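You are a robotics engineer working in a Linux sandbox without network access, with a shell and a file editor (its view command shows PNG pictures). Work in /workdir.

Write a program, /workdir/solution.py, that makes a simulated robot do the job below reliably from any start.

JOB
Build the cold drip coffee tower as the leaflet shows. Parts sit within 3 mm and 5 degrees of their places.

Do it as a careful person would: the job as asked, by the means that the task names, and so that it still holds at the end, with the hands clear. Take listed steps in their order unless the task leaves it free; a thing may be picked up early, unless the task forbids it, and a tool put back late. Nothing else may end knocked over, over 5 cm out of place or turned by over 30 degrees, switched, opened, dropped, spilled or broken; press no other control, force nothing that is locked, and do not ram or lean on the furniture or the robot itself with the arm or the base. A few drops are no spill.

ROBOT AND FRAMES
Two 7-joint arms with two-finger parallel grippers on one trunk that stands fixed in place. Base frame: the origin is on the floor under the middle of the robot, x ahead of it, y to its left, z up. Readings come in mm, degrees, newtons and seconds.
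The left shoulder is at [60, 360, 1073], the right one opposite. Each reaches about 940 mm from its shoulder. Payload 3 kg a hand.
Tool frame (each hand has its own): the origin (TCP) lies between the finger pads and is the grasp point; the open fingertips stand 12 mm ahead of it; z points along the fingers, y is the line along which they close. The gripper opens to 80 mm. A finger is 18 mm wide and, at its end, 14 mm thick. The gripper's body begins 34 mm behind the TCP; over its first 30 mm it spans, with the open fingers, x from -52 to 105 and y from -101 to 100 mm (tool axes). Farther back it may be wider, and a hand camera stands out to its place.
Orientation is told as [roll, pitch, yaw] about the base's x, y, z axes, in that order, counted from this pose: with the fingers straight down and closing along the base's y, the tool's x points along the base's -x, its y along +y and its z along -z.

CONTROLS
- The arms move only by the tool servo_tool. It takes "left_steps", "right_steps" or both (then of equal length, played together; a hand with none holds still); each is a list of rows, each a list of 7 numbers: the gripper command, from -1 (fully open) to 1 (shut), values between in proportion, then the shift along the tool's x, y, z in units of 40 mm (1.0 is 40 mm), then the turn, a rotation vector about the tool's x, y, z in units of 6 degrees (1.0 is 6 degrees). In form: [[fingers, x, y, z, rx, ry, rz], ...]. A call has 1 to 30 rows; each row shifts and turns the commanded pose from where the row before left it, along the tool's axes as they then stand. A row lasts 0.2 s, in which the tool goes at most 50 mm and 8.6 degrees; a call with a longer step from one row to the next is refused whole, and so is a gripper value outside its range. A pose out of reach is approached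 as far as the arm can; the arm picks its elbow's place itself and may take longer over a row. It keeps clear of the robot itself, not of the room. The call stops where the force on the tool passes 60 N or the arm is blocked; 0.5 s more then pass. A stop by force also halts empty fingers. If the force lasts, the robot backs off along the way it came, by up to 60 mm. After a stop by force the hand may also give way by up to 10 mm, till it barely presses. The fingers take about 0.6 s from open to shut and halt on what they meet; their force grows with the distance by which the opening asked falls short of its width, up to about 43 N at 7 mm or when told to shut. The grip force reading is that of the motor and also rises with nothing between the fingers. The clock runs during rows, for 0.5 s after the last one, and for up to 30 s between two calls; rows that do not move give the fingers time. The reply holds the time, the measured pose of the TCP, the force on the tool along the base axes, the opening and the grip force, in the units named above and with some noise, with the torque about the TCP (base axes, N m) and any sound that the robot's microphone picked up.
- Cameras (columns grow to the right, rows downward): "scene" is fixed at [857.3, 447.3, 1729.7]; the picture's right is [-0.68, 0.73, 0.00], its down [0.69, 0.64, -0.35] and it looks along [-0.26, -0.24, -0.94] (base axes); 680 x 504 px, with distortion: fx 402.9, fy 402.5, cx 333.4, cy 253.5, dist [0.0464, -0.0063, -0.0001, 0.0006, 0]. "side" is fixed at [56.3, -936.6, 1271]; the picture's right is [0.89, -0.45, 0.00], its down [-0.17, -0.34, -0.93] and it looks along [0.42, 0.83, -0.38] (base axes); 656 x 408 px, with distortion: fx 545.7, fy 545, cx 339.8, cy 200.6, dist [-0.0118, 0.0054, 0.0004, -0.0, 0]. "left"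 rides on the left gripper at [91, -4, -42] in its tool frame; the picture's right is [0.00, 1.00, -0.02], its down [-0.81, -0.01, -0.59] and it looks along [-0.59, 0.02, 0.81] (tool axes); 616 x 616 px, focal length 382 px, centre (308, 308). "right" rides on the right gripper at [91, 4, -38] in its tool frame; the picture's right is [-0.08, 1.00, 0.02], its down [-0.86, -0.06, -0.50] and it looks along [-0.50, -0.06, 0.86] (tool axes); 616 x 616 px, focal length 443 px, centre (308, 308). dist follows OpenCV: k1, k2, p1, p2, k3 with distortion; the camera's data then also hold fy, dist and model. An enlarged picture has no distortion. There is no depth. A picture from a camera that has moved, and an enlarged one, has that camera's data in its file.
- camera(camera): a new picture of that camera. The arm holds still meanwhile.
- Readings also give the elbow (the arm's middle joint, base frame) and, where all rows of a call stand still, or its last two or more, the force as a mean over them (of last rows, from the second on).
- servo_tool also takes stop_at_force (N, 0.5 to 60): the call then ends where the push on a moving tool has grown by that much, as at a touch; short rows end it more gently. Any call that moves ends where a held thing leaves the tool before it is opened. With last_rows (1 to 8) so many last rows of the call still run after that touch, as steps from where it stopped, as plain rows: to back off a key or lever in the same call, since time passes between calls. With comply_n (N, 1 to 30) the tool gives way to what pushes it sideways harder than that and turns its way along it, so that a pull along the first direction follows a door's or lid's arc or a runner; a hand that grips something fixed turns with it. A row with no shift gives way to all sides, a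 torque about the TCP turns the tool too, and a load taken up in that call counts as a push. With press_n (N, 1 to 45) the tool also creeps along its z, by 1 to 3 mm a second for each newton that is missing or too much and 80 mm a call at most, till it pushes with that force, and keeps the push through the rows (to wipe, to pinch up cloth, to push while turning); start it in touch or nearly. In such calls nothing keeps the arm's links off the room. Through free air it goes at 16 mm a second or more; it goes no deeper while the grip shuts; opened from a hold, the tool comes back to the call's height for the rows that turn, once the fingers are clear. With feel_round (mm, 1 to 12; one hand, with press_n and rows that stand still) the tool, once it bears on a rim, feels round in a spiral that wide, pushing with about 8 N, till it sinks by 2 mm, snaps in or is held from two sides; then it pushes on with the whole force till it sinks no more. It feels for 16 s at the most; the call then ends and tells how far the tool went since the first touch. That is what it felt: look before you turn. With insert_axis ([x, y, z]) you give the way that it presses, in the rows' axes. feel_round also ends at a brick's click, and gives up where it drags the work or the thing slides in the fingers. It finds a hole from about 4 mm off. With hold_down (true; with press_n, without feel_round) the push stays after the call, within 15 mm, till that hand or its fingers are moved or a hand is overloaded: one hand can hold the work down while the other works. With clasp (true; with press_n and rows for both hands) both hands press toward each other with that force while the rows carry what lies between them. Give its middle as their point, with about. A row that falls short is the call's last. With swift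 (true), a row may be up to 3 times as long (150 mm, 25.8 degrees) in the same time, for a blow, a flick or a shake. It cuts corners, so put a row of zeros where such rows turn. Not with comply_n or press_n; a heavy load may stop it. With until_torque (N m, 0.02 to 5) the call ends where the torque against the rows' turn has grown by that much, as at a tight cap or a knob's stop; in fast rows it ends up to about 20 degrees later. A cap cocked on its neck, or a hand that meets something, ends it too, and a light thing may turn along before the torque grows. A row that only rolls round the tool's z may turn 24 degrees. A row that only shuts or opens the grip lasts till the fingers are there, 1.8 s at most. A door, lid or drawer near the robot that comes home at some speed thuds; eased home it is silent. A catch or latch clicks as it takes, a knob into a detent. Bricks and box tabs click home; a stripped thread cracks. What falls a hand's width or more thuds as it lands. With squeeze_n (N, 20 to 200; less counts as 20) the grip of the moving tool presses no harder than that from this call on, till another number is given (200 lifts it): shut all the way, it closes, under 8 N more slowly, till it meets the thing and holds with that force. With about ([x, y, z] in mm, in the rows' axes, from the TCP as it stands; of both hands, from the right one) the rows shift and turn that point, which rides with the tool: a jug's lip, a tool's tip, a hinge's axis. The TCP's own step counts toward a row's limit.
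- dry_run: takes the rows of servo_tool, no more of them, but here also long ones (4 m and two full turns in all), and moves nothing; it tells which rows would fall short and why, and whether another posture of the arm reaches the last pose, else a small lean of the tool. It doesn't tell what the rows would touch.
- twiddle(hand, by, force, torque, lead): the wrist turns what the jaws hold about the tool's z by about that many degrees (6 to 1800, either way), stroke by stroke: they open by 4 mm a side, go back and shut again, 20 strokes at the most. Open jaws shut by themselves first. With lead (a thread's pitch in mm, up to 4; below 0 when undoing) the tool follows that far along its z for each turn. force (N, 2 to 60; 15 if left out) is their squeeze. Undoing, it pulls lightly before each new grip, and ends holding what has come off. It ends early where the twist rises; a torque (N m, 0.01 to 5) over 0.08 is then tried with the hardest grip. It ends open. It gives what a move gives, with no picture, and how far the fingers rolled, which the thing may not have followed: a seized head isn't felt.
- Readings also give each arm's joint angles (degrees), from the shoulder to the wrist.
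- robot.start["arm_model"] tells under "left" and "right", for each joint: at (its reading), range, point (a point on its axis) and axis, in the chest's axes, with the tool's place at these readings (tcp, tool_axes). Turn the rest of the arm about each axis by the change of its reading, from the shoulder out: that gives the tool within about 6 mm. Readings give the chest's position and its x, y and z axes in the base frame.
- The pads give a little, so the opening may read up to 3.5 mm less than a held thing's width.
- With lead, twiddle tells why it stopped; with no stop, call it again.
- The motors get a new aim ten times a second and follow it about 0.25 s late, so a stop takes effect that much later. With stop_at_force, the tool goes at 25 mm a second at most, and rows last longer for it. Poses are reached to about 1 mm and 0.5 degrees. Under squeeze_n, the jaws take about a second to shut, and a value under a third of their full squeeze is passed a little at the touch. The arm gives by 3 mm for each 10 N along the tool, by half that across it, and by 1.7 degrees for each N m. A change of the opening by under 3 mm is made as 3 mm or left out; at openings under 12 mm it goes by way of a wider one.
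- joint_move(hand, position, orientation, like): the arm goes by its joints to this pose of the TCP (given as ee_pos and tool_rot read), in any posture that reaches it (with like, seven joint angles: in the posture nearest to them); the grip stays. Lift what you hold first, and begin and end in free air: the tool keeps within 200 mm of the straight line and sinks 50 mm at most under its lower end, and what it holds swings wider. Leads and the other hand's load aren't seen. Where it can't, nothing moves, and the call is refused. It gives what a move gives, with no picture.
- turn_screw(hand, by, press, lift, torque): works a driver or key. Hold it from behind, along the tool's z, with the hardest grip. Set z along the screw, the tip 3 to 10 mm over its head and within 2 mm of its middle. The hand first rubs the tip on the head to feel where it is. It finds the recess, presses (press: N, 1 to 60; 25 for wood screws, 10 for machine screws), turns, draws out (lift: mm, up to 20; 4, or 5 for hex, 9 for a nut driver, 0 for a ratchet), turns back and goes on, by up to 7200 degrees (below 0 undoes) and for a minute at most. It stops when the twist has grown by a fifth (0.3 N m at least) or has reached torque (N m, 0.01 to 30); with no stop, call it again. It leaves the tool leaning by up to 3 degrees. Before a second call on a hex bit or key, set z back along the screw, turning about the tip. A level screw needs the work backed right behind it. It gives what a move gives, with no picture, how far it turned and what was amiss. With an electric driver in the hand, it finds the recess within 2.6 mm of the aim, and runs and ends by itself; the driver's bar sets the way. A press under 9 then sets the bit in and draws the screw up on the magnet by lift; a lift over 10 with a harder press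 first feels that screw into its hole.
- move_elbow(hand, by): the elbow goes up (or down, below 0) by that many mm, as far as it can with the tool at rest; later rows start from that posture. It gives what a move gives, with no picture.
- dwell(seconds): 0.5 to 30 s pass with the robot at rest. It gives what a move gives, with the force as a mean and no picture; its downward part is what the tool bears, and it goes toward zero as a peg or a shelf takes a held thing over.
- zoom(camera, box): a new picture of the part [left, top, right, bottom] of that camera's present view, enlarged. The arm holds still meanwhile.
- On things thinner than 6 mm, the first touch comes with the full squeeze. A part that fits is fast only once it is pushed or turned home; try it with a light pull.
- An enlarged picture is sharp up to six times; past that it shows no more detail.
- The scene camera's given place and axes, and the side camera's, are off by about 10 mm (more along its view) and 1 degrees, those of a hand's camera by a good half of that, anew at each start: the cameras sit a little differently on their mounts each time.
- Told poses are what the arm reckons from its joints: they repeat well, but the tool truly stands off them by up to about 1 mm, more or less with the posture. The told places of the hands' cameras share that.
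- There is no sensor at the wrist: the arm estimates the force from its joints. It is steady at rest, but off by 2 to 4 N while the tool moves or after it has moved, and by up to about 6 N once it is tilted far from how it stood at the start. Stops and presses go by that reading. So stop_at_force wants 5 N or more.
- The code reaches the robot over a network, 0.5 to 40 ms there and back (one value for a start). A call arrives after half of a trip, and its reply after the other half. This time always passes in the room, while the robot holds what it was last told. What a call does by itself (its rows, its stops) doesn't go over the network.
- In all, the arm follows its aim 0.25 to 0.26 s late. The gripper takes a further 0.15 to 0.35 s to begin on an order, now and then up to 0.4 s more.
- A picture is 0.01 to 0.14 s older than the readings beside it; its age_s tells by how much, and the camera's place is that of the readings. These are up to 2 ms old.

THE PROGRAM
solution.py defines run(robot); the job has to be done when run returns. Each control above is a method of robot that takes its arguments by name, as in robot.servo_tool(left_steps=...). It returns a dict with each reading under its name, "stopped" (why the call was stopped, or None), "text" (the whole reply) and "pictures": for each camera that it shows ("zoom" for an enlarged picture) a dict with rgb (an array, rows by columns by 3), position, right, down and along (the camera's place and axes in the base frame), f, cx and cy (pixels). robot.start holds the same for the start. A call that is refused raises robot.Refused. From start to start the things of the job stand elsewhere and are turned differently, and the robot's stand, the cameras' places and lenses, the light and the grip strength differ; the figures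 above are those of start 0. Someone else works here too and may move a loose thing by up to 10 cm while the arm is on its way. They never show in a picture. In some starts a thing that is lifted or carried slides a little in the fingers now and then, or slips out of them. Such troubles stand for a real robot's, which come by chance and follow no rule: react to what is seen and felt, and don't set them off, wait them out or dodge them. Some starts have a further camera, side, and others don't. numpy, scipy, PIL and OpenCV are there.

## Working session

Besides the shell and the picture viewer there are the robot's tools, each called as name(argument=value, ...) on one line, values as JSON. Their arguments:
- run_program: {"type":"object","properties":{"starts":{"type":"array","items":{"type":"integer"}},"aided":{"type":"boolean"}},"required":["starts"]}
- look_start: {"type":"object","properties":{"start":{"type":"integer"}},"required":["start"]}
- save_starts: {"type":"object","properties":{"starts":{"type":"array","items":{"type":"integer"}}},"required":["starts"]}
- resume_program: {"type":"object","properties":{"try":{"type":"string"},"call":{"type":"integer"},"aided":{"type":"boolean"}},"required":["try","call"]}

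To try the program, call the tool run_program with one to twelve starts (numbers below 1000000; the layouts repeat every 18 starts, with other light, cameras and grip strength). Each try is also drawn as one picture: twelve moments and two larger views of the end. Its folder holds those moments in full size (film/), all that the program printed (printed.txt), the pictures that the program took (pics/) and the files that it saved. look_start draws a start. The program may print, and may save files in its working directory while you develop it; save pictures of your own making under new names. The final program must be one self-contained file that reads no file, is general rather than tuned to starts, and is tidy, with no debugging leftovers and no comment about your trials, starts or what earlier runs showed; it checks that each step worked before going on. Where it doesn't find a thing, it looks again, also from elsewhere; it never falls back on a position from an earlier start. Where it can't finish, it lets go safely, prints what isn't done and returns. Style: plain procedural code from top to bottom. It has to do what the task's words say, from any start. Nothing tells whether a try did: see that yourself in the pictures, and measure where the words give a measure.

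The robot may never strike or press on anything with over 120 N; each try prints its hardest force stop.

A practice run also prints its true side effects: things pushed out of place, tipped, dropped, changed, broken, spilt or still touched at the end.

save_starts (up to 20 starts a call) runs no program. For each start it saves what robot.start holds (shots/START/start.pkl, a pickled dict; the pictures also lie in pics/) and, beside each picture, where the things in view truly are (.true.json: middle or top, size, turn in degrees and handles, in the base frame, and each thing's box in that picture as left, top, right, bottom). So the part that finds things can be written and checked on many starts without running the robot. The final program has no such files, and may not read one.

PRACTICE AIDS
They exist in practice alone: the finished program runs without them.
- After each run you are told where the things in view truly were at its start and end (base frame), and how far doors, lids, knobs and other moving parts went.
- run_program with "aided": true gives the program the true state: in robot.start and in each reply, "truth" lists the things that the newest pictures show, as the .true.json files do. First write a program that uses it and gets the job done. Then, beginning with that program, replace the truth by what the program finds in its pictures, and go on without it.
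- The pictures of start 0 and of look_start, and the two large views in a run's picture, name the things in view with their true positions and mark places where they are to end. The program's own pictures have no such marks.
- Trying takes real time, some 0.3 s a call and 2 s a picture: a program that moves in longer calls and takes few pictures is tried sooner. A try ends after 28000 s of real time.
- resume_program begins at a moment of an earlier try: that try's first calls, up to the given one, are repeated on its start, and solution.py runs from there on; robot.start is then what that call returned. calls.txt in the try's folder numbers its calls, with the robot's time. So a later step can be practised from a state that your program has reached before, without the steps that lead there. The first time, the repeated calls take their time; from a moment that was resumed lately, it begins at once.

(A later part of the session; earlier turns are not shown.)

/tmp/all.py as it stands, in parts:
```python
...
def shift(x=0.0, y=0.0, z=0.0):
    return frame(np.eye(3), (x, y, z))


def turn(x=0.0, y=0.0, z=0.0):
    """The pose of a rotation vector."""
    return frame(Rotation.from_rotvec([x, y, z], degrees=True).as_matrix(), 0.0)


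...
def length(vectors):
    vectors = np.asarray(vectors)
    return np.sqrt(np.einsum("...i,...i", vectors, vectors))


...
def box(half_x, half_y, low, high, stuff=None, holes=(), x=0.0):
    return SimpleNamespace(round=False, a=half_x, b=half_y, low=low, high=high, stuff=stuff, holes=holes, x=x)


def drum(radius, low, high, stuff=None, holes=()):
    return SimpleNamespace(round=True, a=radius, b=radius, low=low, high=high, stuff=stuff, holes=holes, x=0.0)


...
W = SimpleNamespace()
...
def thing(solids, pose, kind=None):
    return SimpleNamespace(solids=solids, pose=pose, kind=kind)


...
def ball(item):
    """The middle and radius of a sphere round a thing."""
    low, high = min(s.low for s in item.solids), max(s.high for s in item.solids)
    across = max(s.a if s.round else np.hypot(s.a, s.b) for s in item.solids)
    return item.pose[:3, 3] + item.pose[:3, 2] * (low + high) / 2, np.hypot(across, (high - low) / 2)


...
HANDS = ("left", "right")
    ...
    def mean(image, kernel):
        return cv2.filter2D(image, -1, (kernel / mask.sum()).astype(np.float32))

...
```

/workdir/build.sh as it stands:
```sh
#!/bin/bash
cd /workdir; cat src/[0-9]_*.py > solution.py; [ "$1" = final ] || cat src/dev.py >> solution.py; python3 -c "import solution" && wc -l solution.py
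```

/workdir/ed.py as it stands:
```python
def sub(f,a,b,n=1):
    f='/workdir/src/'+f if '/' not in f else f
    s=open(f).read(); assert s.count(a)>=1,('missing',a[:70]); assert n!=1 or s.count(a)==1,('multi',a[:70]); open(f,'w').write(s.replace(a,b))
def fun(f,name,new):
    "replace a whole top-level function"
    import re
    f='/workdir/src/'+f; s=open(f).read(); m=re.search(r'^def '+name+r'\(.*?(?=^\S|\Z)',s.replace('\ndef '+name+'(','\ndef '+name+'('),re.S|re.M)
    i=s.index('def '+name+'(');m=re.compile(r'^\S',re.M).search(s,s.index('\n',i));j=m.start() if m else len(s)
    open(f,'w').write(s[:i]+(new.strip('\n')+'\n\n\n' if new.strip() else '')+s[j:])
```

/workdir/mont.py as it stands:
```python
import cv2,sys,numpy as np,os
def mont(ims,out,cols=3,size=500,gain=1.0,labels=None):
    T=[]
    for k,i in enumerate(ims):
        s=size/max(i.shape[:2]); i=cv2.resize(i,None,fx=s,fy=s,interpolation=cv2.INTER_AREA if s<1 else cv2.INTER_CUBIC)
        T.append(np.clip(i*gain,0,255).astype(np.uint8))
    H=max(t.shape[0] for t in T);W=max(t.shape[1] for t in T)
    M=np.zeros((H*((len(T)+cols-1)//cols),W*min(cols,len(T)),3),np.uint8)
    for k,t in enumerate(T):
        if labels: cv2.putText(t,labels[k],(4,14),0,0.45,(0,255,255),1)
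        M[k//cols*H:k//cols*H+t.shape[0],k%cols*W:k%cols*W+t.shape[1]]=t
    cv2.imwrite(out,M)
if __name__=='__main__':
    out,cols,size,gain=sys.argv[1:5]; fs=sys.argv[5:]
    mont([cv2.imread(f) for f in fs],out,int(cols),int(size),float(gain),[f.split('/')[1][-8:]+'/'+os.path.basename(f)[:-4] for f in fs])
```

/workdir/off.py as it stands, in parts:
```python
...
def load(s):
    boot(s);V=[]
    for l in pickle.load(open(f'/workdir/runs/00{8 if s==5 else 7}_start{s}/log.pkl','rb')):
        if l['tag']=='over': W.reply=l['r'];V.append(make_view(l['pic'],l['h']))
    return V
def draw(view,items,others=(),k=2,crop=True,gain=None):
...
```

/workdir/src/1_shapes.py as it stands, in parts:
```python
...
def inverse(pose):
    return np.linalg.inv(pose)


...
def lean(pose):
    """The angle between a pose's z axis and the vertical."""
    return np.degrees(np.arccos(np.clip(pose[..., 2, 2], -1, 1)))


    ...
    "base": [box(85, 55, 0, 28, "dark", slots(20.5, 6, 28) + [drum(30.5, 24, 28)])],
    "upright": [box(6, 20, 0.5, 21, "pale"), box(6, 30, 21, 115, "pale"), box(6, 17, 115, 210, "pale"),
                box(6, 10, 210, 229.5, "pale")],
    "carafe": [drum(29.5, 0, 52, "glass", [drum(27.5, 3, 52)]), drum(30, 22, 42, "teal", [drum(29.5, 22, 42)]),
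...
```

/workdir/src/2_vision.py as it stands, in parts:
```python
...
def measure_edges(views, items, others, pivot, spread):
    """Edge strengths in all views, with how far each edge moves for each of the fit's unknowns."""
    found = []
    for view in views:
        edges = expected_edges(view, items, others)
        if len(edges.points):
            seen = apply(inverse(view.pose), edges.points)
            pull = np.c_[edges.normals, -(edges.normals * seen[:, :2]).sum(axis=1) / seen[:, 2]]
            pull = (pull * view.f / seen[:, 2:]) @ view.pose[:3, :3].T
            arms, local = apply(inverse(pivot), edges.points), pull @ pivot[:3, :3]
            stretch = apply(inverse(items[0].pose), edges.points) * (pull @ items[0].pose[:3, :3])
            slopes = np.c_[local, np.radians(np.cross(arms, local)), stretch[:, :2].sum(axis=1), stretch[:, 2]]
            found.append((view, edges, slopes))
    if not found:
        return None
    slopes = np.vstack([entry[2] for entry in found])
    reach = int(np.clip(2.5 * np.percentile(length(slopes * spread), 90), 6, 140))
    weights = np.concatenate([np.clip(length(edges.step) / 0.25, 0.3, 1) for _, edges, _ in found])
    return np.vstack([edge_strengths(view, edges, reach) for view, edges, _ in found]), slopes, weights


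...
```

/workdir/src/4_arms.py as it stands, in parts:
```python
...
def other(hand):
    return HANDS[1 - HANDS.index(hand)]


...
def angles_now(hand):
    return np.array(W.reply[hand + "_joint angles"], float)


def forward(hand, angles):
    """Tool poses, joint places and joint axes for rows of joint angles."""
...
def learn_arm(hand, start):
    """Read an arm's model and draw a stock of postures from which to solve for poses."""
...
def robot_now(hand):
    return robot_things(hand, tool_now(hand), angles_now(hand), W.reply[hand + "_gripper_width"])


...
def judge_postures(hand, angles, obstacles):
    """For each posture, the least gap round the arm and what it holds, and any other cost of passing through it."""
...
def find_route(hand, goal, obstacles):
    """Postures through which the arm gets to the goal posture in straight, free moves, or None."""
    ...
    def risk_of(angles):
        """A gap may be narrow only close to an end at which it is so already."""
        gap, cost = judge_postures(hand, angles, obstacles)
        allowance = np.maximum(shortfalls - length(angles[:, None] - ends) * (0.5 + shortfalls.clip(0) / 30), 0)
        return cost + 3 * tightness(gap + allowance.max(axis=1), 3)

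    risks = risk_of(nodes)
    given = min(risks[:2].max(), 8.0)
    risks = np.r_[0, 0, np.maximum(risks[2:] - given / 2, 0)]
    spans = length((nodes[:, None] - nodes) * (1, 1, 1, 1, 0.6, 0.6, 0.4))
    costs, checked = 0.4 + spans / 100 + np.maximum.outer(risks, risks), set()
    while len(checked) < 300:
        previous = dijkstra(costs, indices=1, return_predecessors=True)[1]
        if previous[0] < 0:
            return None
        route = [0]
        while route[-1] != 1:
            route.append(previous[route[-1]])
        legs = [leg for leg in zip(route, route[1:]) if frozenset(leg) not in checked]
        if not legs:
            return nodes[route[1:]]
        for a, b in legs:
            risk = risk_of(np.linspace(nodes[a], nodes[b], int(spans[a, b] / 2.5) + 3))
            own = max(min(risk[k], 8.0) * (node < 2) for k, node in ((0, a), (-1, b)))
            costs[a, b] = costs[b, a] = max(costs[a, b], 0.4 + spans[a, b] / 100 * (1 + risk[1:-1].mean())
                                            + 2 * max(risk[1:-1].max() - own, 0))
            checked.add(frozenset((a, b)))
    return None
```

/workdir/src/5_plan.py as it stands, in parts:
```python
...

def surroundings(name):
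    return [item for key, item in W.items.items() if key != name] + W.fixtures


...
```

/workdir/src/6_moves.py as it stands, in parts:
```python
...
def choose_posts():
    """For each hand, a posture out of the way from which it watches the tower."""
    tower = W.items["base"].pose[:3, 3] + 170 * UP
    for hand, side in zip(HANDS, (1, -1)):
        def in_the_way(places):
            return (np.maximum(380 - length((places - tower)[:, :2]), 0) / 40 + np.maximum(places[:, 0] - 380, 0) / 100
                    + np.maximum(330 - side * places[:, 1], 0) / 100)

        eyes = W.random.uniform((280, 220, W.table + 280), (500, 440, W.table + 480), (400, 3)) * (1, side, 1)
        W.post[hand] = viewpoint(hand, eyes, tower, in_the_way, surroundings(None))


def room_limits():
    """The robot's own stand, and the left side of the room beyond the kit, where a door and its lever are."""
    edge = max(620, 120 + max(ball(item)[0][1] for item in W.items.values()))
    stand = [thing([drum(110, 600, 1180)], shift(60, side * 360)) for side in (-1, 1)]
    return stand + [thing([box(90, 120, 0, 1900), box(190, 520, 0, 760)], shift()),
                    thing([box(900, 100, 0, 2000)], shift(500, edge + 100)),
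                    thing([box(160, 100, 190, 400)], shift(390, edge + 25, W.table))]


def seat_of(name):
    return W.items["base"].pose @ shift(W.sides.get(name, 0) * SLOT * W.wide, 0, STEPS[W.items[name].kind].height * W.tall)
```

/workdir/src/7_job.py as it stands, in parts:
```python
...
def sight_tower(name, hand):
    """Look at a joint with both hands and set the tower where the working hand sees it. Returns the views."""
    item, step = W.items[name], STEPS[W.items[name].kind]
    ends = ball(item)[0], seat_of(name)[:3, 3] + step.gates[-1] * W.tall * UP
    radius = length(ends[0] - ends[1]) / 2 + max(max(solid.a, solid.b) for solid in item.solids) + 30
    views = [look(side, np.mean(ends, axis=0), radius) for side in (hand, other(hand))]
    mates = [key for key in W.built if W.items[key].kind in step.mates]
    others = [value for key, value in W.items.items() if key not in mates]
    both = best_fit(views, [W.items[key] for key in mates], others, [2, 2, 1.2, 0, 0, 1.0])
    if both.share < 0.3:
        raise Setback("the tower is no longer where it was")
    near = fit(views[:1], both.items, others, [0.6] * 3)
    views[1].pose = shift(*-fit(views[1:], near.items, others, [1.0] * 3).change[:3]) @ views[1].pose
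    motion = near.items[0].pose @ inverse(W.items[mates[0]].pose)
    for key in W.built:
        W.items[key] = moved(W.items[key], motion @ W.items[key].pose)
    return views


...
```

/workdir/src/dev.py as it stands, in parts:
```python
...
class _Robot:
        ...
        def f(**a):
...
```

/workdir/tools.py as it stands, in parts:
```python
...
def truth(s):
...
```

```bash
cd /workdir && for s in 0 3; do echo == $s; tail -22 runs/011_start$s/dev.txt | cut -c1-190; done; for s in 2 5; do echo == $s; grep -v "fit#\|swing\|pick" runs/011_start$s/dev.txt | cut -c1-170; done; grep "fit#" runs/011_start2/dev.txt | tail -12
```

```text
== 0
   swing l 86.1 [576. 358. 992.] [  1.   4.   0. 124.  -2.  59. -89.] dq 2 w 38.9
   swing l 89.0 [690. 351. 786.] [  -1.   45.    3.   93.   -3.   57. -180.] dq 0 w 38.9
   fit#0 upright ['l12'] sh 0.82 n 78 [ 0.4  0.3  0.5  0.   0.  -0. ] dbt 0.8
   glide l 92.8 pick [ -6.8  -0.9 -54.7] left [-0.5  0.5 -0.2] 0.4 dF [ 1.7 -0.1  1.6] w 38.9 
   glide l 99.2 pick [ -2.1   0.2 -23.8] left [ 0.2 -0.9 -0.4] 0.1 dF [-0.7 -0.3  0.9] w 38.9 
   grip first upright 31.0 30.4 43.2 True
   glide l 103.3 pick [ 0.  0. 50.] left [ 0.7  0.1 -0.1] 0.1 dF [ 1.5 -0.9 -3.5] w 30.4 
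PLACE first upright l[9,0,126 t75 ^ w31]1.3 t 103.3 state 1 call 57
   swing l 104.9 [695. 394. 856.] [  -6.   40.    2.   90.    5.   67. -159.] dq 0 w 30.4
   swing l 107.2 [693. 292. 849.] [ -5.  42.   4.  90.  28.  70. -91.] dq 1 w 30.4
   swing l 109.6 [700. 201. 864.] [ -4.  45.   7.  90.  51.  72. -22.] dq 2 w 30.4
   swing l 111.9 [720. 130. 896.] [-3. 47. 10. 90. 74. 75. 46.] dq 1 w 30.4
   fit#1 base ['l13', 'r14'] sh 0.66 n 355 [ 0.8  3.4 -2.2  0.   0.   0.1] dbt 0.5
   fit#2 base ['l13'] sh 0.76 n 35 [ 0.1 -0.   0.2  0.   0.   0. ] dbt 0.9
   fit#3 base ['r14'] sh 0.74 n 318 [ 1.8  1.1 -0.9  0.   0.   0. ] dbt 0.8
   fit#4 upright ['l13', 'r14'] sh 0.30 n 214 [ 0.3 -0.4  1.1 -0.1  0.1 -0.9] dbt 0.5
   fit#5 upright ['l13', 'r14'] sh 0.30 n 214 [ 0.3 -0.4  1.1 -0.1  0.1 -0.9] dbt 0.5
   fit#6 upright ['l13', 'r14'] sh 0.30 n 215 [ 0.  -0.1 -0.   0.  -0.   0. ] dbt 0.5
   fit#7 upright ['l13', 'r14'] sh 0.30 n 215 [ 0.3 -0.4  1.1 -0.1  0.1 -0.9] dbt 0.5
   fit#8 upright ['l13', 'r14'] sh 0.31 n 215 [ 0.  -0.1 -0.   0.  -0.   0.1] dbt 0.5
Not done: the first upright can't be made out in the fingers
   swing l 117.1 [ 388.  351. 1139.] [ -9. -49. -11. 158.  42.  69. -24.] dq 0 w 30.4
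== 3
   swing l 88.2 [794. 355. 845.] [  3.  48.  -4.  79.   3.  53. -38.] dq 1 w 71.1
   fit#0 upright ['l12'] sh 0.92 n 306 [ 0.2 -0.8  1.6  0.   0.   0. ] dbt 0.2
   glide l 92.0 pick [  0.1   0.2 -53.8] left [-0.2  0.6  0.2] 0.1 dF [-0.6 -0.7  0. ] w 71.1 
   glide l 98.4 pick [ -0.4  -0.7 -23.5] left [ 0.7 -0.5 -1.2] 0.1 dF [ 0.3 -0.5  0.5] w 71.1 
   grip first upright 63.1 63.6 20.5 True
   glide l 102.5 pick [ 0.  0. 50.] left [ 0.2 -0.5 -0.5] 0.1 dF [-1.1  0.5 -3.4] w 63.6 
HAND_OVER first upright r[0,-1,231 t30 v w12]0.9 t 102.5 state 1 call 56
   swing l 105.4 [ 528.    3. 1216.] [  14.    7.    6.  100.   57.   90. -101.] dq 2 w 63.6
   swing r 109.2 [ 487. -289. 1306.] [ -3. -23.  -6. 116.  43.  92. -82.] dq 2 w 25.2
   swing r 111.4 [ 533. -105. 1359.] [   7.    2.    3.   82.   47.  106. -140.] dq 2 w 25.2
   fit#1 upright ['l13', 'r14'] sh 0.82 n 169 [ 0.1 -0.4  1.2  0.3  0.1 -0.2] dbt 0.6
   glide r 120.0 hand_over [-11.6  22.8 -22.7] left [ 0.2  0.9 -0.8] 0.4 dF [-0.9  0.  -1.1] w 25.2 
   grip first upright 12.6 12.9 21.0 True
   glide l 128.4 hand_over [26.6 44.4 30.4] left [ 0.3 -1.  -0.2] 0.0 dF [ 1.1 -1.3 -0.1] w 71.4 
   ! joint_move 131.2 the left wrist leant on something, up to 36 N hardest press of base, trunk or arm so far: 34 N stops so far: 1 stopped (left hand): the arm was blocked (hand on somethi
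Not done: the arm was stopped on its way
   ! joint_move 131.9 the left wrist leant on something, up to 37 N hardest press of base, trunk or arm so far: 37 N stops so far: 1
   swing l 131.9 [ 380.  332. 1192.] [ -8. -51. -13. 154.  46.  77. -18.] dq 1 w 71.4
   ! joint_move 134.9 the left wrist leant on something, up to 43 N hardest press of base, trunk or arm so far: 43 N stops so far: 1
   swing r 134.9 [ 478. -274. 1277.] [ -1. -26.  -6. 123.  43.  88. -83.] dq 1 w 12.9
   ! joint_move 137.0 the left wrist leant on something, up to 44 N hardest press of base, trunk or arm so far: 44 N stops so far: 1
   swing r 137.0 [ 378. -397. 1192.] [-13. -49. -16. 151.  39.  78. -23.] dq 1 w 12.9
== 2
SURVEY table 762.6 wide 1.112 tall 0.980 {'base': [730.0, 76.0], 'first up': [684.0, 437.0], 'second u': [659.0, 332.0], 'pale she': [573.0, 118.0], 'dark she': [851.0, 2
PICK first upright l[8,0,93 t75 ^ w66]0.5 t 83.0 state 0 call 42
   grip first upright 66.7 66.4 49.4 True
PLACE first upright l[8,0,93 t75 ^ w66]1.1 t 104.4 state 1 call 57
   glide l 117.8 line_up [ 29.3 -68.9 -48. ] left [ 0.3 -0.1 -0.1] 0.3 dF [1.3 0.1 2.8] w 66.4 
   glide l 125.2 enter [  0.   0. -12.] left [ 0.4  0.5 -8.6] 0.2 dF [-0.2 -0.6 -1.2] w 66.4 HIT
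   glide l 126.1 enter [0.4 0.5 3.4] left [-0.2 -0.3  0.3] 0.6 dF [ 0.9 -0.3 -0.1] w 66.4 
   glide l 136.4 enter [  0.   0. -12.] left [ 0.3 -0.4  0.9] 0.3 dF [-1.1 -1.6  2. ] w 66.4 
   glide l 137.5 place [ 0.   0.  -8.2] left [0.  0.2 0.7] 0.0 dF [1.2 2.  0.5] w 66.4 
   glide l 139.4 place [  0.    0.2 -10.3] left [ 0.1  0.3 -9.9] 0.1 dF [-0.4 -0.5  1.6] w 66.4 HIT
  before release first upright off [ 0.2 -1.3 -0.6] ang 0.4 ('TRUE err', array([ 0. ,  0.2, -1.1]), 'tilt', 0, 'foot 7.1')
   glide l 144.6 place [-30.5  71.1  30.4] left [ 0.  -0.4  0.1] 0.1 dF [ 1.2 -2.  -2.8] w 70.3 
  after release first upright off [-0.8 -0.1  0.4] ang 0.6 ('TRUE err', array([ 0.1,  0.1, -2.1]), 'tilt', 0, 'foot 7.1')
PICK second upright l[9,0,94 t60 v w66]0.6 t 144.6 state 2 call 91
   grip second upright 66.7 66.4 50.1 True
PLACE second upright l[9,0,94 t60 v w66]0.9 t 164.7 state 3 call 106
   glide l 174.4 line_up [ 27.3 -62.8 -67.3] left [ 0.5 -0.2 -0. ] 0.4 dF [0.4 1.9 2.3] w 66.4 
   glide l 181.6 enter [  0.   0. -12.] left [ 0.2  0.2 -1.7] 0.1 dF [0.8 0.9 1.1] w 66.4 
   glide l 182.8 place [  0.   0. -10.] left [-0.1  0.1  0.3] 0.1 dF [-0.5 -1.8  1.3] w 66.4 
   glide l 184.5 place [ -0.1   0.1 -10.7] left [ -0.1   0.2 -10. ] 0.1 dF [ 1.1 -0.2 -0.2] w 66.4 HIT
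  before release second upright off [-1.1  0.3  1. ] ang 1.1 ('TRUE err', array([ 0.4, -0.8, -1.3]), 'tilt', 1, 'foot 8.1')
   glide l 190.6 place [-27.7  64.3  48.7] left [-0.3 -1.3 -0.1] 0.0 dF [ 0.3 -0.5 -1.6] w 70.4 
  after release second upright off [-1.8 -0.   0.5] ang 1.3 ('TRUE err', array([-0.1,  0.2, -2.4]), 'tilt', 0, 'foot 7.1')
PICK carafe l[0,0,77 t0 - w52]0.5 t 190.6 state 4 call 125
   grip carafe 52.3 54.5 50.6 True
PLACE carafe l[0,0,77 t0 - w52]2.5 t 213.0 state 5 call 141
   glide l 226.9 line_up [   0.4   -1.8 -107.5] left [-1.3 -0.2 -0.5] 0.3 dF [ 0.9 -0.3 -0.5] w 54.5 
   glide l 236.4 enter [  0.   0. -12.] left [-0.4  0.4 -4. ] 0.1 dF [-0.9 -1.5  2.3] w 54.5 HIT
   glide l 238.4 place [ 0.   0.  -7.9] left [-0.1  0.2 -7.9] 0.0 dF [ 0.3  0.3 -0.2] w 54.5 HIT
  before release carafe off [0.3 0.1 0.4] ang 1.0 ('TRUE err', array([0.2, 0.5, 0.8]), 'tilt', 0, 'foot 23.4')
   glide l 245.0 place [ 0.3 -0.3 90. ] left [ 0.8 -0.4 -0.2] 0.0 dF [ 0.3  0.6 -2.2] w 56.4 
  after release carafe off [-0.9  0.1  0.3] ang 0.3 ('TRUE err', array([ 0.5,  1.3, -0.2]), 'tilt', 0, 'foot 23.4')
PICK pale shelf r[39,0,15 t15 ^ w66]0.8 t 252.5 state 6 call 168
   grip pale shelf 66.7 66.4 49.7 True
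HAND_OVER pale shelf l[-36,26,6 t90 - w13]0.7 t 273.1 state 7 call 183
   glide l 291.4 hand_over [  4.8 -15.7 -31.2] left [-0.5  0.5  0.2] 0.4 dF [ 0.2 -0.6  0.9] w 25.3 
   grip pale shelf 13.7 13.7 49.8 True
   glide r 301.1 hand_over [-26.9 -49.4  20.9] left [ 0.8 -0.2 -0.1] 0.0 dF [2.  2.7 0.4] w 74.3 
PLACE pale shelf l[-36,26,6 t90 - w13]2.8 t 303.0 state 8 call 208
Not done: the pale shelf can't be made out in the fingers
== 5
SURVEY table 755.7 wide 1.097 tall 1.151 {'base': [805.0, 33.0], 'first up': [683.0, 371.0], 'second u': [695.0, 263.0], 'pale she': [595.0, 37.0], 'dark she': [799.0, 16
PICK first upright l[9,0,110 t60 v w65]0.7 t 85.0 state 0 call 42
   grip first upright 65.8 65.5 54.7 True
PLACE first upright l[9,0,110 t60 v w65]2.2 t 104.1 state 1 call 56
   glide l 115.4 line_up [ 68.9 -11.4 -70. ] left [-0.8  1.  -0.1] 0.4 dF [-1.  -2.7  0.7] w 65.5 
   glide l 123.6 enter [  0.   0. -12.] left [ 0.7  0.4 -1. ] 0.4 dF [ 1.8 -0.5  0.6] w 65.5 
   glide l 125.1 place [  0.   0. -13.] left [ 0.1  0.  -0.4] 0.1 dF [ 0.5 -1.5 -2. ] w 65.5 
   glide l 127.4 place [  0.1   0.  -11.4] left [-0.  -0.1 -9.5] 0.2 dF [-2.3  2.   2.4] w 65.5 HIT
  before release first upright off [ 0.6  0.3 -0. ] ang 1.5 ('TRUE err', array([-0.2,  0.9, -1. ]), 'tilt', 1, 'foot 6.9')
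   glide l 133.4 place [-68.3   8.9  50.7] left [ 0.4 -0.3 -0.2] 0.0 dF [ 0.8  0.  -1.3] w 69.4 
  after release first upright off [0.3 0.4 0.6] ang 0.4 ('TRUE err', array([ 1.7,  0.5, -0.2]), 'tilt', 0, 'foot 6.9')
PICK second upright l[8,0,110 t75 ^ w65]0.5 t 133.4 state 2 call 76
   grip second upright 65.8 65.5 54.2 True
PLACE second upright l[8,0,110 t75 ^ w65]1.7 t 156.2 state 3 call 92
   glide l 166.9 line_up [ 76.9  -8.3 -49.3] left [-0.3 -1.  -0.3] 0.4 dF [0.3 0.5 0.2] w 65.5 
   glide l 168.2 line_up [-1.5 -2.4 -2.1] left [ 0.2  0.6 -0.3] 0.5 dF [-0.5 -0.2 -1.1] w 65.5 
   glide l 175.8 enter [  0.   0. -12.] left [ 0.3  0.5 -9.9] 0.1 dF [-1.5 -0.2  0.7] w 65.5 HIT
   glide l 176.5 enter [0.3 0.5 2.1] left [-0.5  0.2  0.1] 0.0 dF [-0.4 -2.2 -1.9] w 65.5 
   glide l 184.2 enter [  0.   0. -12.] left [ 0.8  0.6 -9. ] 0.1 dF [1.9 0.1 3. ] w 65.5 HIT
   glide l 185.1 enter [0.8 0.6 3. ] left [-0.3 -0.1  0.3] 0.0 dF [-1.4  0.7 -1.8] w 65.5 
   glide l 195.4 enter [  0.   0. -12.] left [ 1.7 -0.3  0.2] 0.2 dF [-0.9 -0.5  2.5] w 65.5 
   glide l 196.9 place [  0.    0.  -12.1] left [ 0.3 -0.1  1. ] 0.1 dF [ 2.   0.7 -1.7] w 65.5 
   glide l 199.6 place [  0.3  -0.1 -10. ] left [ 0.4  0.  -7.7] 0.2 dF [-0.2 -0.6  1.7] w 65.5 HIT
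  before release second upright off [2.5 0.3 0.1] ang 0.3 ('TRUE err', array([-0.2,  0.9, -0.4]), 'tilt', 0, 'foot 6.9')
   glide l 204.9 place [-76.6   9.5  31.1] left [-0.8 -0.8 -0.2] 0.0 dF [-1.2  0.4 -1. ] w 69.4 
  after release second upright off [ 1.3 -0.   0.7] ang 0.8 ('TRUE err', array([-0.3,  0.9, -0.6]), 'tilt', 0, 'foot 6.9')
PICK carafe l[7,0,88 t75 ^ w51]1.2 t 204.9 state 4 call 138
   grip carafe 51.6 52.6 53.5 True
PLACE carafe l[7,0,88 t75 ^ w51]3.3 t 222.5 state 5 call 151
Not done: there is no free route
   fit#101 carafe ['l39', 'r40'] sh 0.50 n 930 [ 0.3 -0.2 -1.  -1.2 -0.5  0. ] dbt 0.1
   fit#102 carafe ['l39', 'r40'] sh 0.50 n 923 [ 0. -0. -0. -0. -0.  0.] dbt 0.1
   fit#103 pale shelf ['r41'] sh 0.75 n 361 [-0.3 -0.2  0.2  0.   0.  -0.1] dbt 0.2
   fit#104 pale shelf ['r42', 'l43'] sh 0.67 n 401 [-1.   0.4 -0.2 -0.3  0.4 -0.3] dbt 0.3
   fit#105 upright ['l44', 'r45'] sh 0.84 n 404 [-0.8  0.6  0.8  0.   0.   0.3] dbt 0.5
   fit#106 upright ['l44'] sh 0.87 n 191 [-0.1 -0.3  0.1  0.   0.   0. ] dbt 0.4
   fit#107 upright ['r45'] sh 0.90 n 217 [0.  0.4 1.3 0.  0.  0. ] dbt 0.8
   fit#108 pale shelf ['l44', 'r45'] sh 0.00 n 0 [0. 0. 0. 0. 0. 0.] dbt 2.3
   fit#109 pale shelf ['l44', 'r45'] sh 0.00 n 0 [0. 0. 0. 0. 0. 0.] dbt 6.8
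   fit#110 pale shelf ['l44', 'r45'] sh 0.00 n 0 [0. 0. 0. 0. 0. 0.] dbt 2.2
   fit#111 pale shelf ['l44', 'r45'] sh 0.00 n 0 [0. 0. 0. 0. 0. 0.] dbt 13.6
   fit#112 pale shelf ['l44', 'r45'] sh 0.00 n 0 [0. 0. 0. 0. 0. 0.] dbt 2.2
```

View /workdir/runs/011_start3/film.png

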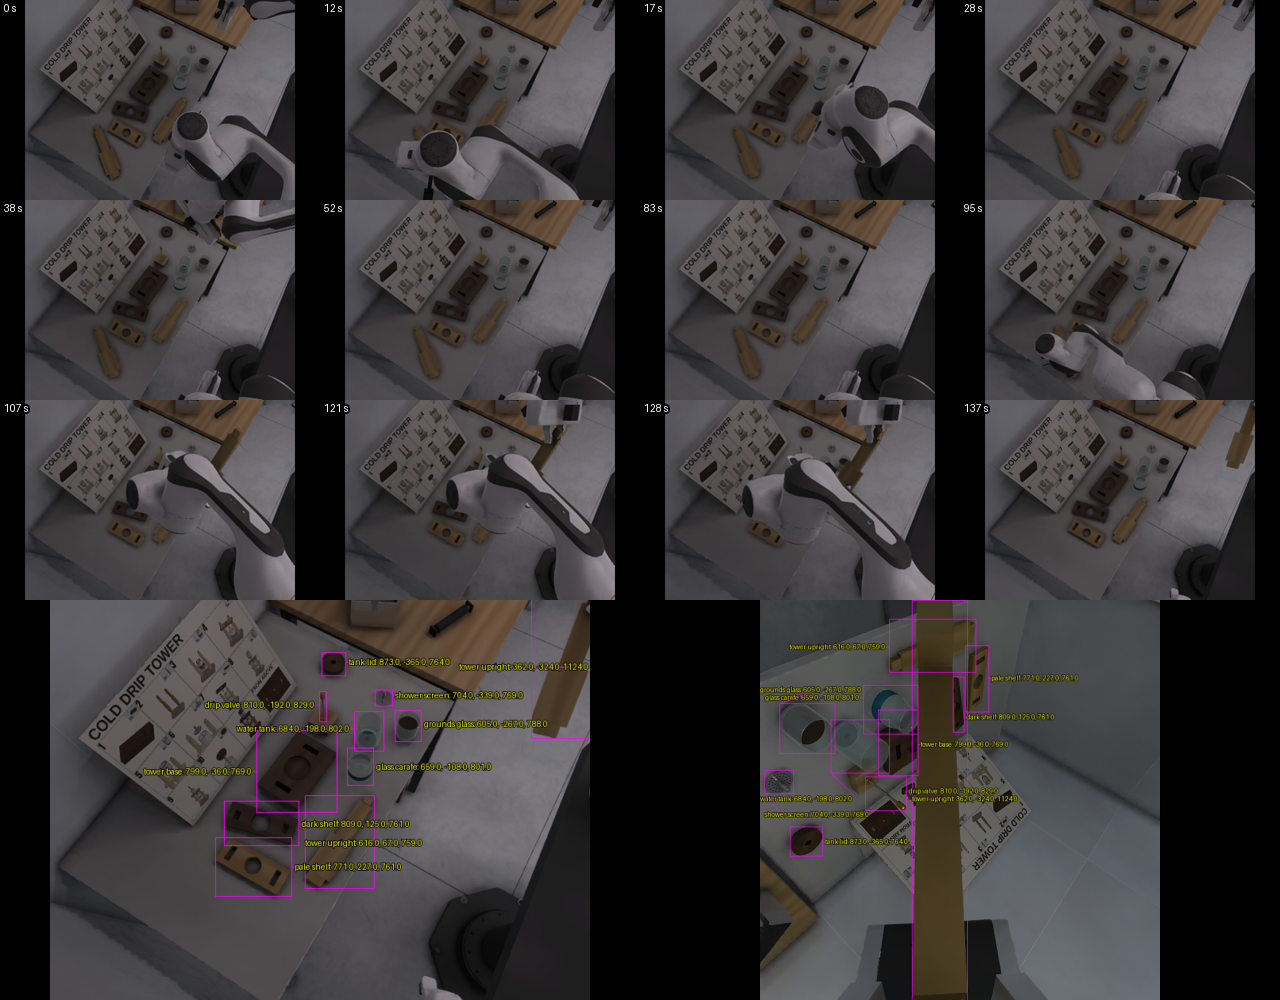

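```bash
cd /workdir && cat > t2.py <<'E'
from tools import *
for s in range(18):
    T=truth(s)+truth(s+18)
    d={t['name']:t for t in T if 'door' in t['name']}
    my=max(t['centre'][1] for t in T if any(k in t['name'] for k in('upright','shelf','glass','tank','valve','screen')))
    tb=[t for t in T if 'base' in t['name']][0]['foot_top_z'][0]
    print(s,my,tb,[(k,t['centre'],t.get('size'),t.get('yaw')) for k,t in d.items()])
E
python3 t2.py
cat > fv.py <<'E'
"python3 fv.py run_dir fit# ... -> v/f.png"
from off import *
def loadrun(d):
    d='/workdir/runs/'+d; L=pickle.load(open(d+'/dev.pkl','rb'));vars(W).update(L['end']);W.arms={};W.room=L['room']
    for h in HANDS: learn_arm(h,L['start'])
    L['files']=sorted(f for f in glob.glob(d+'/pics/*.png') if not f.split('/')[-1].startswith('000_'))
    return L
def withrgb(L,v):
    v.rgb=cv2.imread(L['files'][v.n])[...,::-1].copy();return v
if __name__=='__main__':
    ims=[]
    for a in sys.argv[1:]:
        if 'start' in a: L=loadrun(a);continue
        V,items,others,spread,pivot,res=L['fits'][int(a)]
        ims+=[cv2.resize(draw(withrgb(L,v),res,others,crop=False),(600,600),interpolation=cv2.INTER_AREA) for v in V]
    n=2 if len(ims)<=4 else 3
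    ims+=[ims[0]*0]*(-len(ims)%n)
    im=np.vstack([np.hstack(ims[k:k+n]) for k in range(0,len(ims),n)])
    cv2.imwrite('/workdir/v/f.png',im if n==2 else cv2.resize(im,None,fx=.8,fy=.8,interpolation=cv2.INTER_AREA))
E
ls runs/011_start0/pics | head -40 | tr '\n' ' '; python3 fv.py 011_start0 4 011_start2 105
```

```text
0 432.0 691.0 [('door lever', [327.0, 640.0, 982.0], None, None)]
1 421.0 639.0 [('door lever', [389.0, 615.0, 941.0], None, None)]
2 437.0 763.0 [('door lever', [374.0, 618.0, 1058.0], None, None)]
3 342.0 753.0 [('door lever', [403.0, 582.0, 1100.0], None, None)]
4 502.0 849.0 []
5 370.0 754.0 [('door lever', [349.0, 619.0, 1097.0], None, None)]
6 664.0 837.0 []
7 431.0 737.0 []
8 472.0 804.0 []
9 343.0 739.0 [('door lever', [392.0, 556.0, 952.0], None, None)]
10 344.0 707.0 [('door lever', [465.0, 591.0, 945.0], None, None)]
11 494.0 774.0 [('door lever', [341.0, 661.0, 987.0], None, None)]
12 375.0 719.0 [('door lever', [481.0, 555.0, 967.0], None, None), ('door', [210.0, 572.0, 947.0], None, None)]
13 415.0 838.0 [('door lever', [391.0, 703.0, 1101.0], None, None)]
14 417.0 718.0 [('door lever', [359.0, 627.0, 981.0], None, None)]
15 590.0 791.0 []
16 485.0 840.0 [('door lever', [373.0, 737.0, 1080.0], None, None)]
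17 390.0 825.0 [('door lever', [362.0, 582.0, 1094.0], None, None)]
000_left.json 000_left.png 000_right.json 000_right.png 000_scene.json 000_scene.png 000_side.json 000_side.png 006_left.json 006_left.png 009_left.json 009_left.png 013_left.json 013_left.png 017_left.json 017_left.png 020_left.json 020_left.png 024_left.json 024_left.png 030_right.json 030_right.png 034_right.json 034_right.png 037_right.json 037_right.png 041_right.json 041_right.png 044_right.json 044_right.png 048_right.json 048_right.png 057_left.json 057_left.png 077_left.json 077_left.png 078_zoom.json 078_zoom.png 
```

View /workdir/v/f.png

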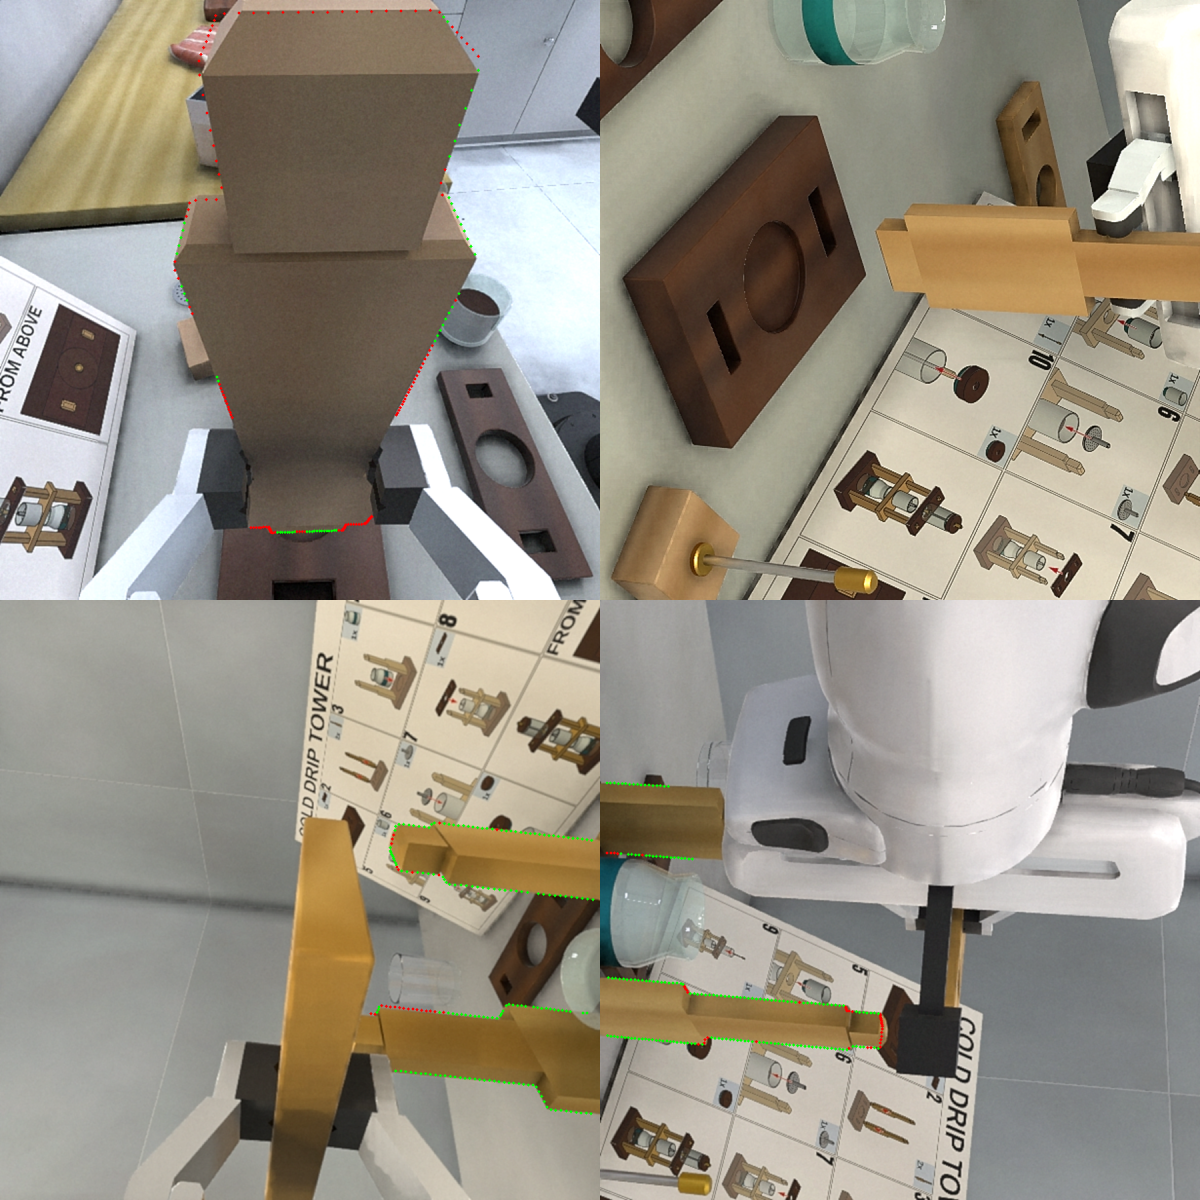

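```bash
cd /workdir && cat > e.py <<'E'
from ed import *
sub('5_plan.py','''def surroundings(name):
    return [item for key, item in W.items.items() if key != name] + W.fixtures
''','''def kit_without(*names):
    return [item for name, item in W.items.items() if name not in names]


def surroundings(*names):
    return kit_without(*names) + W.fixtures
''')
sub('6_moves.py','surroundings(None)','surroundings()')
sub('7_job.py','surroundings(','kit_without(',0)
sub('7_job.py','others = [value for key, value in W.items.items() if key not in mates]','others = kit_without(*mates)')
fun('6_moves.py','room_limits','''
def room_limits():
    """The robot's own stand, and the left side of the room beyond the kit: a wall, a door and its lever."""
    edge = max(550, 160 + max(ball(item)[0][1] for item in W.items.values()))
    stand = [thing([drum(110, 600, 1180)], shift(60, side * 360)) for side in (-1, 1)]
    return stand + [thing([box(90, 120, 0, 1900), box(190, 520, 0, 760)], shift()),
                    thing([box(400, 100, 0, 2000)], shift(900, edge + 90)),
                    thing([box(900, 100, 0, 2000)], shift(480, edge + 50) @ turn(z=12) @ shift(y=100)),
                    thing([box(140, 100, 190, 380)], shift(410, edge + 80, W.table))]
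''')
sub('2_vision.py','reach = int(np.clip(2.5 * np.percentile(length(slopes * spread), 90), 6, 140))','reach = int(np.clip(np.percentile(2.5 * length(slopes * spread) + length(slopes[:, :3]), 90), 6, 140))')
E
python3 e.py; cat > t2.py <<'E'
from fv import *
L=loadrun('011_start5');n,name,move,st=L['states'][5];vars(W).update(st)
h=move.hand;obs=surroundings(name)+robot_now(other(h))
ends=np.array([angles_now(h),move.angles]);print(ends,forward(h,ends)[0],judge_postures(h,ends,obs))
for i in range(3): print(find_route(h,move.angles,obs))
im=cv2.imread(loadrun('011_start2')['files'][44])[200:330,370:500];im2=cv2.imread(loadrun('011_start0')['files'][14])[180:330,270:420]
cv2.imwrite('v/f.png',np.hstack([cv2.resize(i,(600,600),interpolation=cv2.INTER_CUBIC) for i in (im,im2)]))
E
python3 t2.py
```

```text
[[ 51.3   46.2    1.1   90.6  -96.5   64.1  -44.9 ]
 [ -3.97  68.51  16.69  49.72  60.3   80.99  65.05]] [[[   0.25    0.26    0.93  626.51]
  [   0.07   -0.96    0.25 -132.21]
  [   0.97    0.     -0.26  894.73]
  [   0.      0.      0.      1.  ]]

 [[  -0.03   -0.99   -0.12  816.01]
  [  -0.26    0.13   -0.96  116.96]
  [   0.97   -0.     -0.26  926.45]
  [   0.      0.      0.      1.  ]]] (array([40.  , 39.51]), array([0., 0.]))
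None
None
None
```

View /workdir/v/f.png

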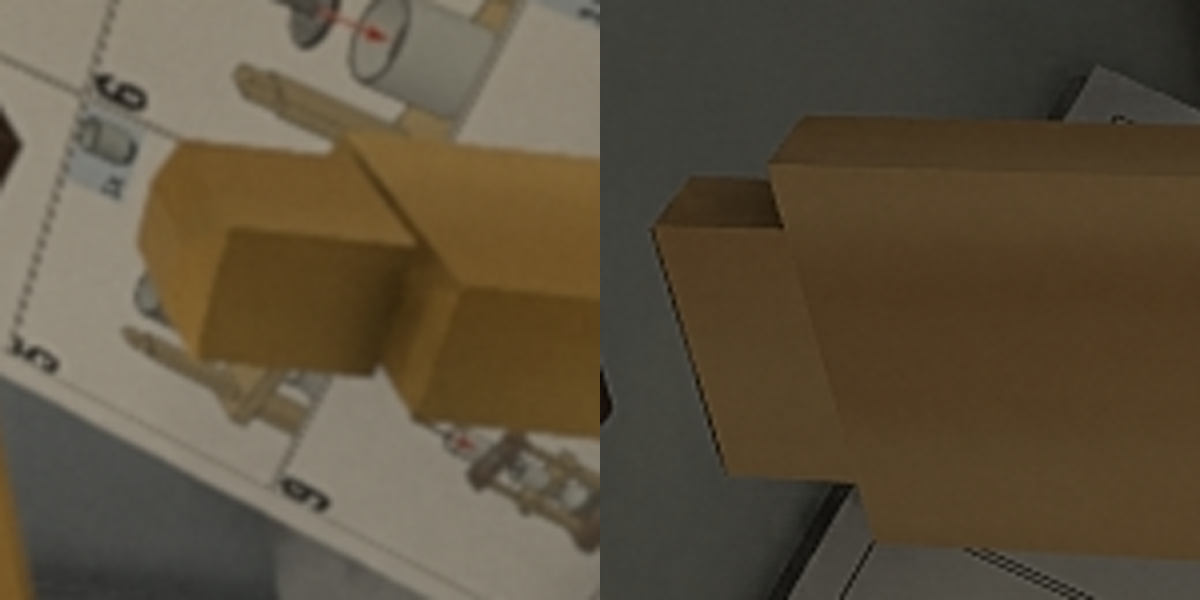

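```bash
cd /workdir && cat > e.py <<'E'
from ed import *
s=open('src/4_arms.py').read()
i=s.index('    costs, checked = 0.4');j=s.index('    return None\n\n\n',s.index('checked.add'))
s=s[:i]+'''    costs, checked = 0.4 + spans / 100 + np.maximum.outer(risks, risks), np.zeros(spans.shape, bool)
    for _ in range(250):
        previous = dijkstra(costs, indices=1, return_predecessors=True)[1]
        if previous[0] < 0:
            return None
        route = [0]
        while route[-1] != 1:
            route.append(previous[route[-1]])
        legs = [leg for leg in zip(route, route[1:]) if not checked[leg]]
        if not legs:
            return nodes[route[1:]]
        for a, b in legs:
            risk = risk_of(np.linspace(nodes[a], nodes[b], int(spans[a, b] / 2.5) + 3))
            own = max(min(risk[k], 8.0) * (node < 2) for k, node in ((0, a), (-1, b)))
            costs[a, b] = costs[b, a] = 0.4 + spans[a, b] / 100 * (1 + risk.mean()) + 2 * max(risk.max() - own, 0)
            checked[a, b] = checked[b, a] = True
        costs[~checked] *= 1.03
'''+s[j:]
open('src/4_arms.py','w').write(s)
sub('1_shapes.py','''box(6, 20, 0.5, 21, "pale")''','''box(6, 20, 0, 21, "pale")''')
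sub('1_shapes.py','''box(6, 10, 210, 229.5, "pale")],''','''box(6, 10, 210, 226, "pale"), box(5.5, 9, 226, 231)],''')
E
python3 e.py; cat > t2.py <<'E'
from fv import *
L=loadrun('011_start5');n,name,move,st=L['states'][5];vars(W).update(st)
h=move.hand;obs=surroundings(name)+robot_now(other(h))
for i in range(3):
    t=time.time();r=find_route(h,move.angles,obs);print(r,time.time()-t)
    q=np.vstack([np.linspace(a,b,20) for a,b in zip([angles_now(h),*r],r)]);print(lean(forward(h,q)[0]@inverse(W.held[h].pose)).max(),judge_postures(h,q,obs)[0].min())
E
python3 t2.py; ./build.sh
```

```text
[[ 48.99  33.56   2.11  92.53 -76.47  84.35 -53.58]
 [-16.65  37.49  16.76  92.14  63.61  82.94  52.78]
 [-10.27  45.97  17.89  80.77  64.06  78.47  57.27]
 [ -7.55  55.85  17.06  58.57  61.11  83.62  68.42]
 [ -3.97  68.51  16.69  49.72  60.3   80.99  65.05]] 0.7309756278991699
43.91597945270936 24.64857677674837
[[ 36.55  31.54   0.4  106.03 -64.8   89.14 -37.39]
 [-14.31  48.89  16.7   79.42  58.79  85.94  53.72]
 [-10.83  52.5   18.55  61.3   57.27  91.83  67.1 ]
 [ -3.97  68.51  16.69  49.72  60.3   80.99  65.05]] 0.6577093601226807
34.88542070240847 9.70414345996437
[[  2.1   44.68  24.04  67.67  59.32  80.9   72.7 ]
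 [-13.39  43.73  19.89  69.21  47.24 111.78  58.79]
 [-14.36  49.62  16.16  66.3   60.61  88.79  65.29]
 [ -3.97  68.51  16.69  49.72  60.3   80.99  65.05]] 0.7492480278015137
61.144659991897186 7.830948596658978
1585 solution.py
```

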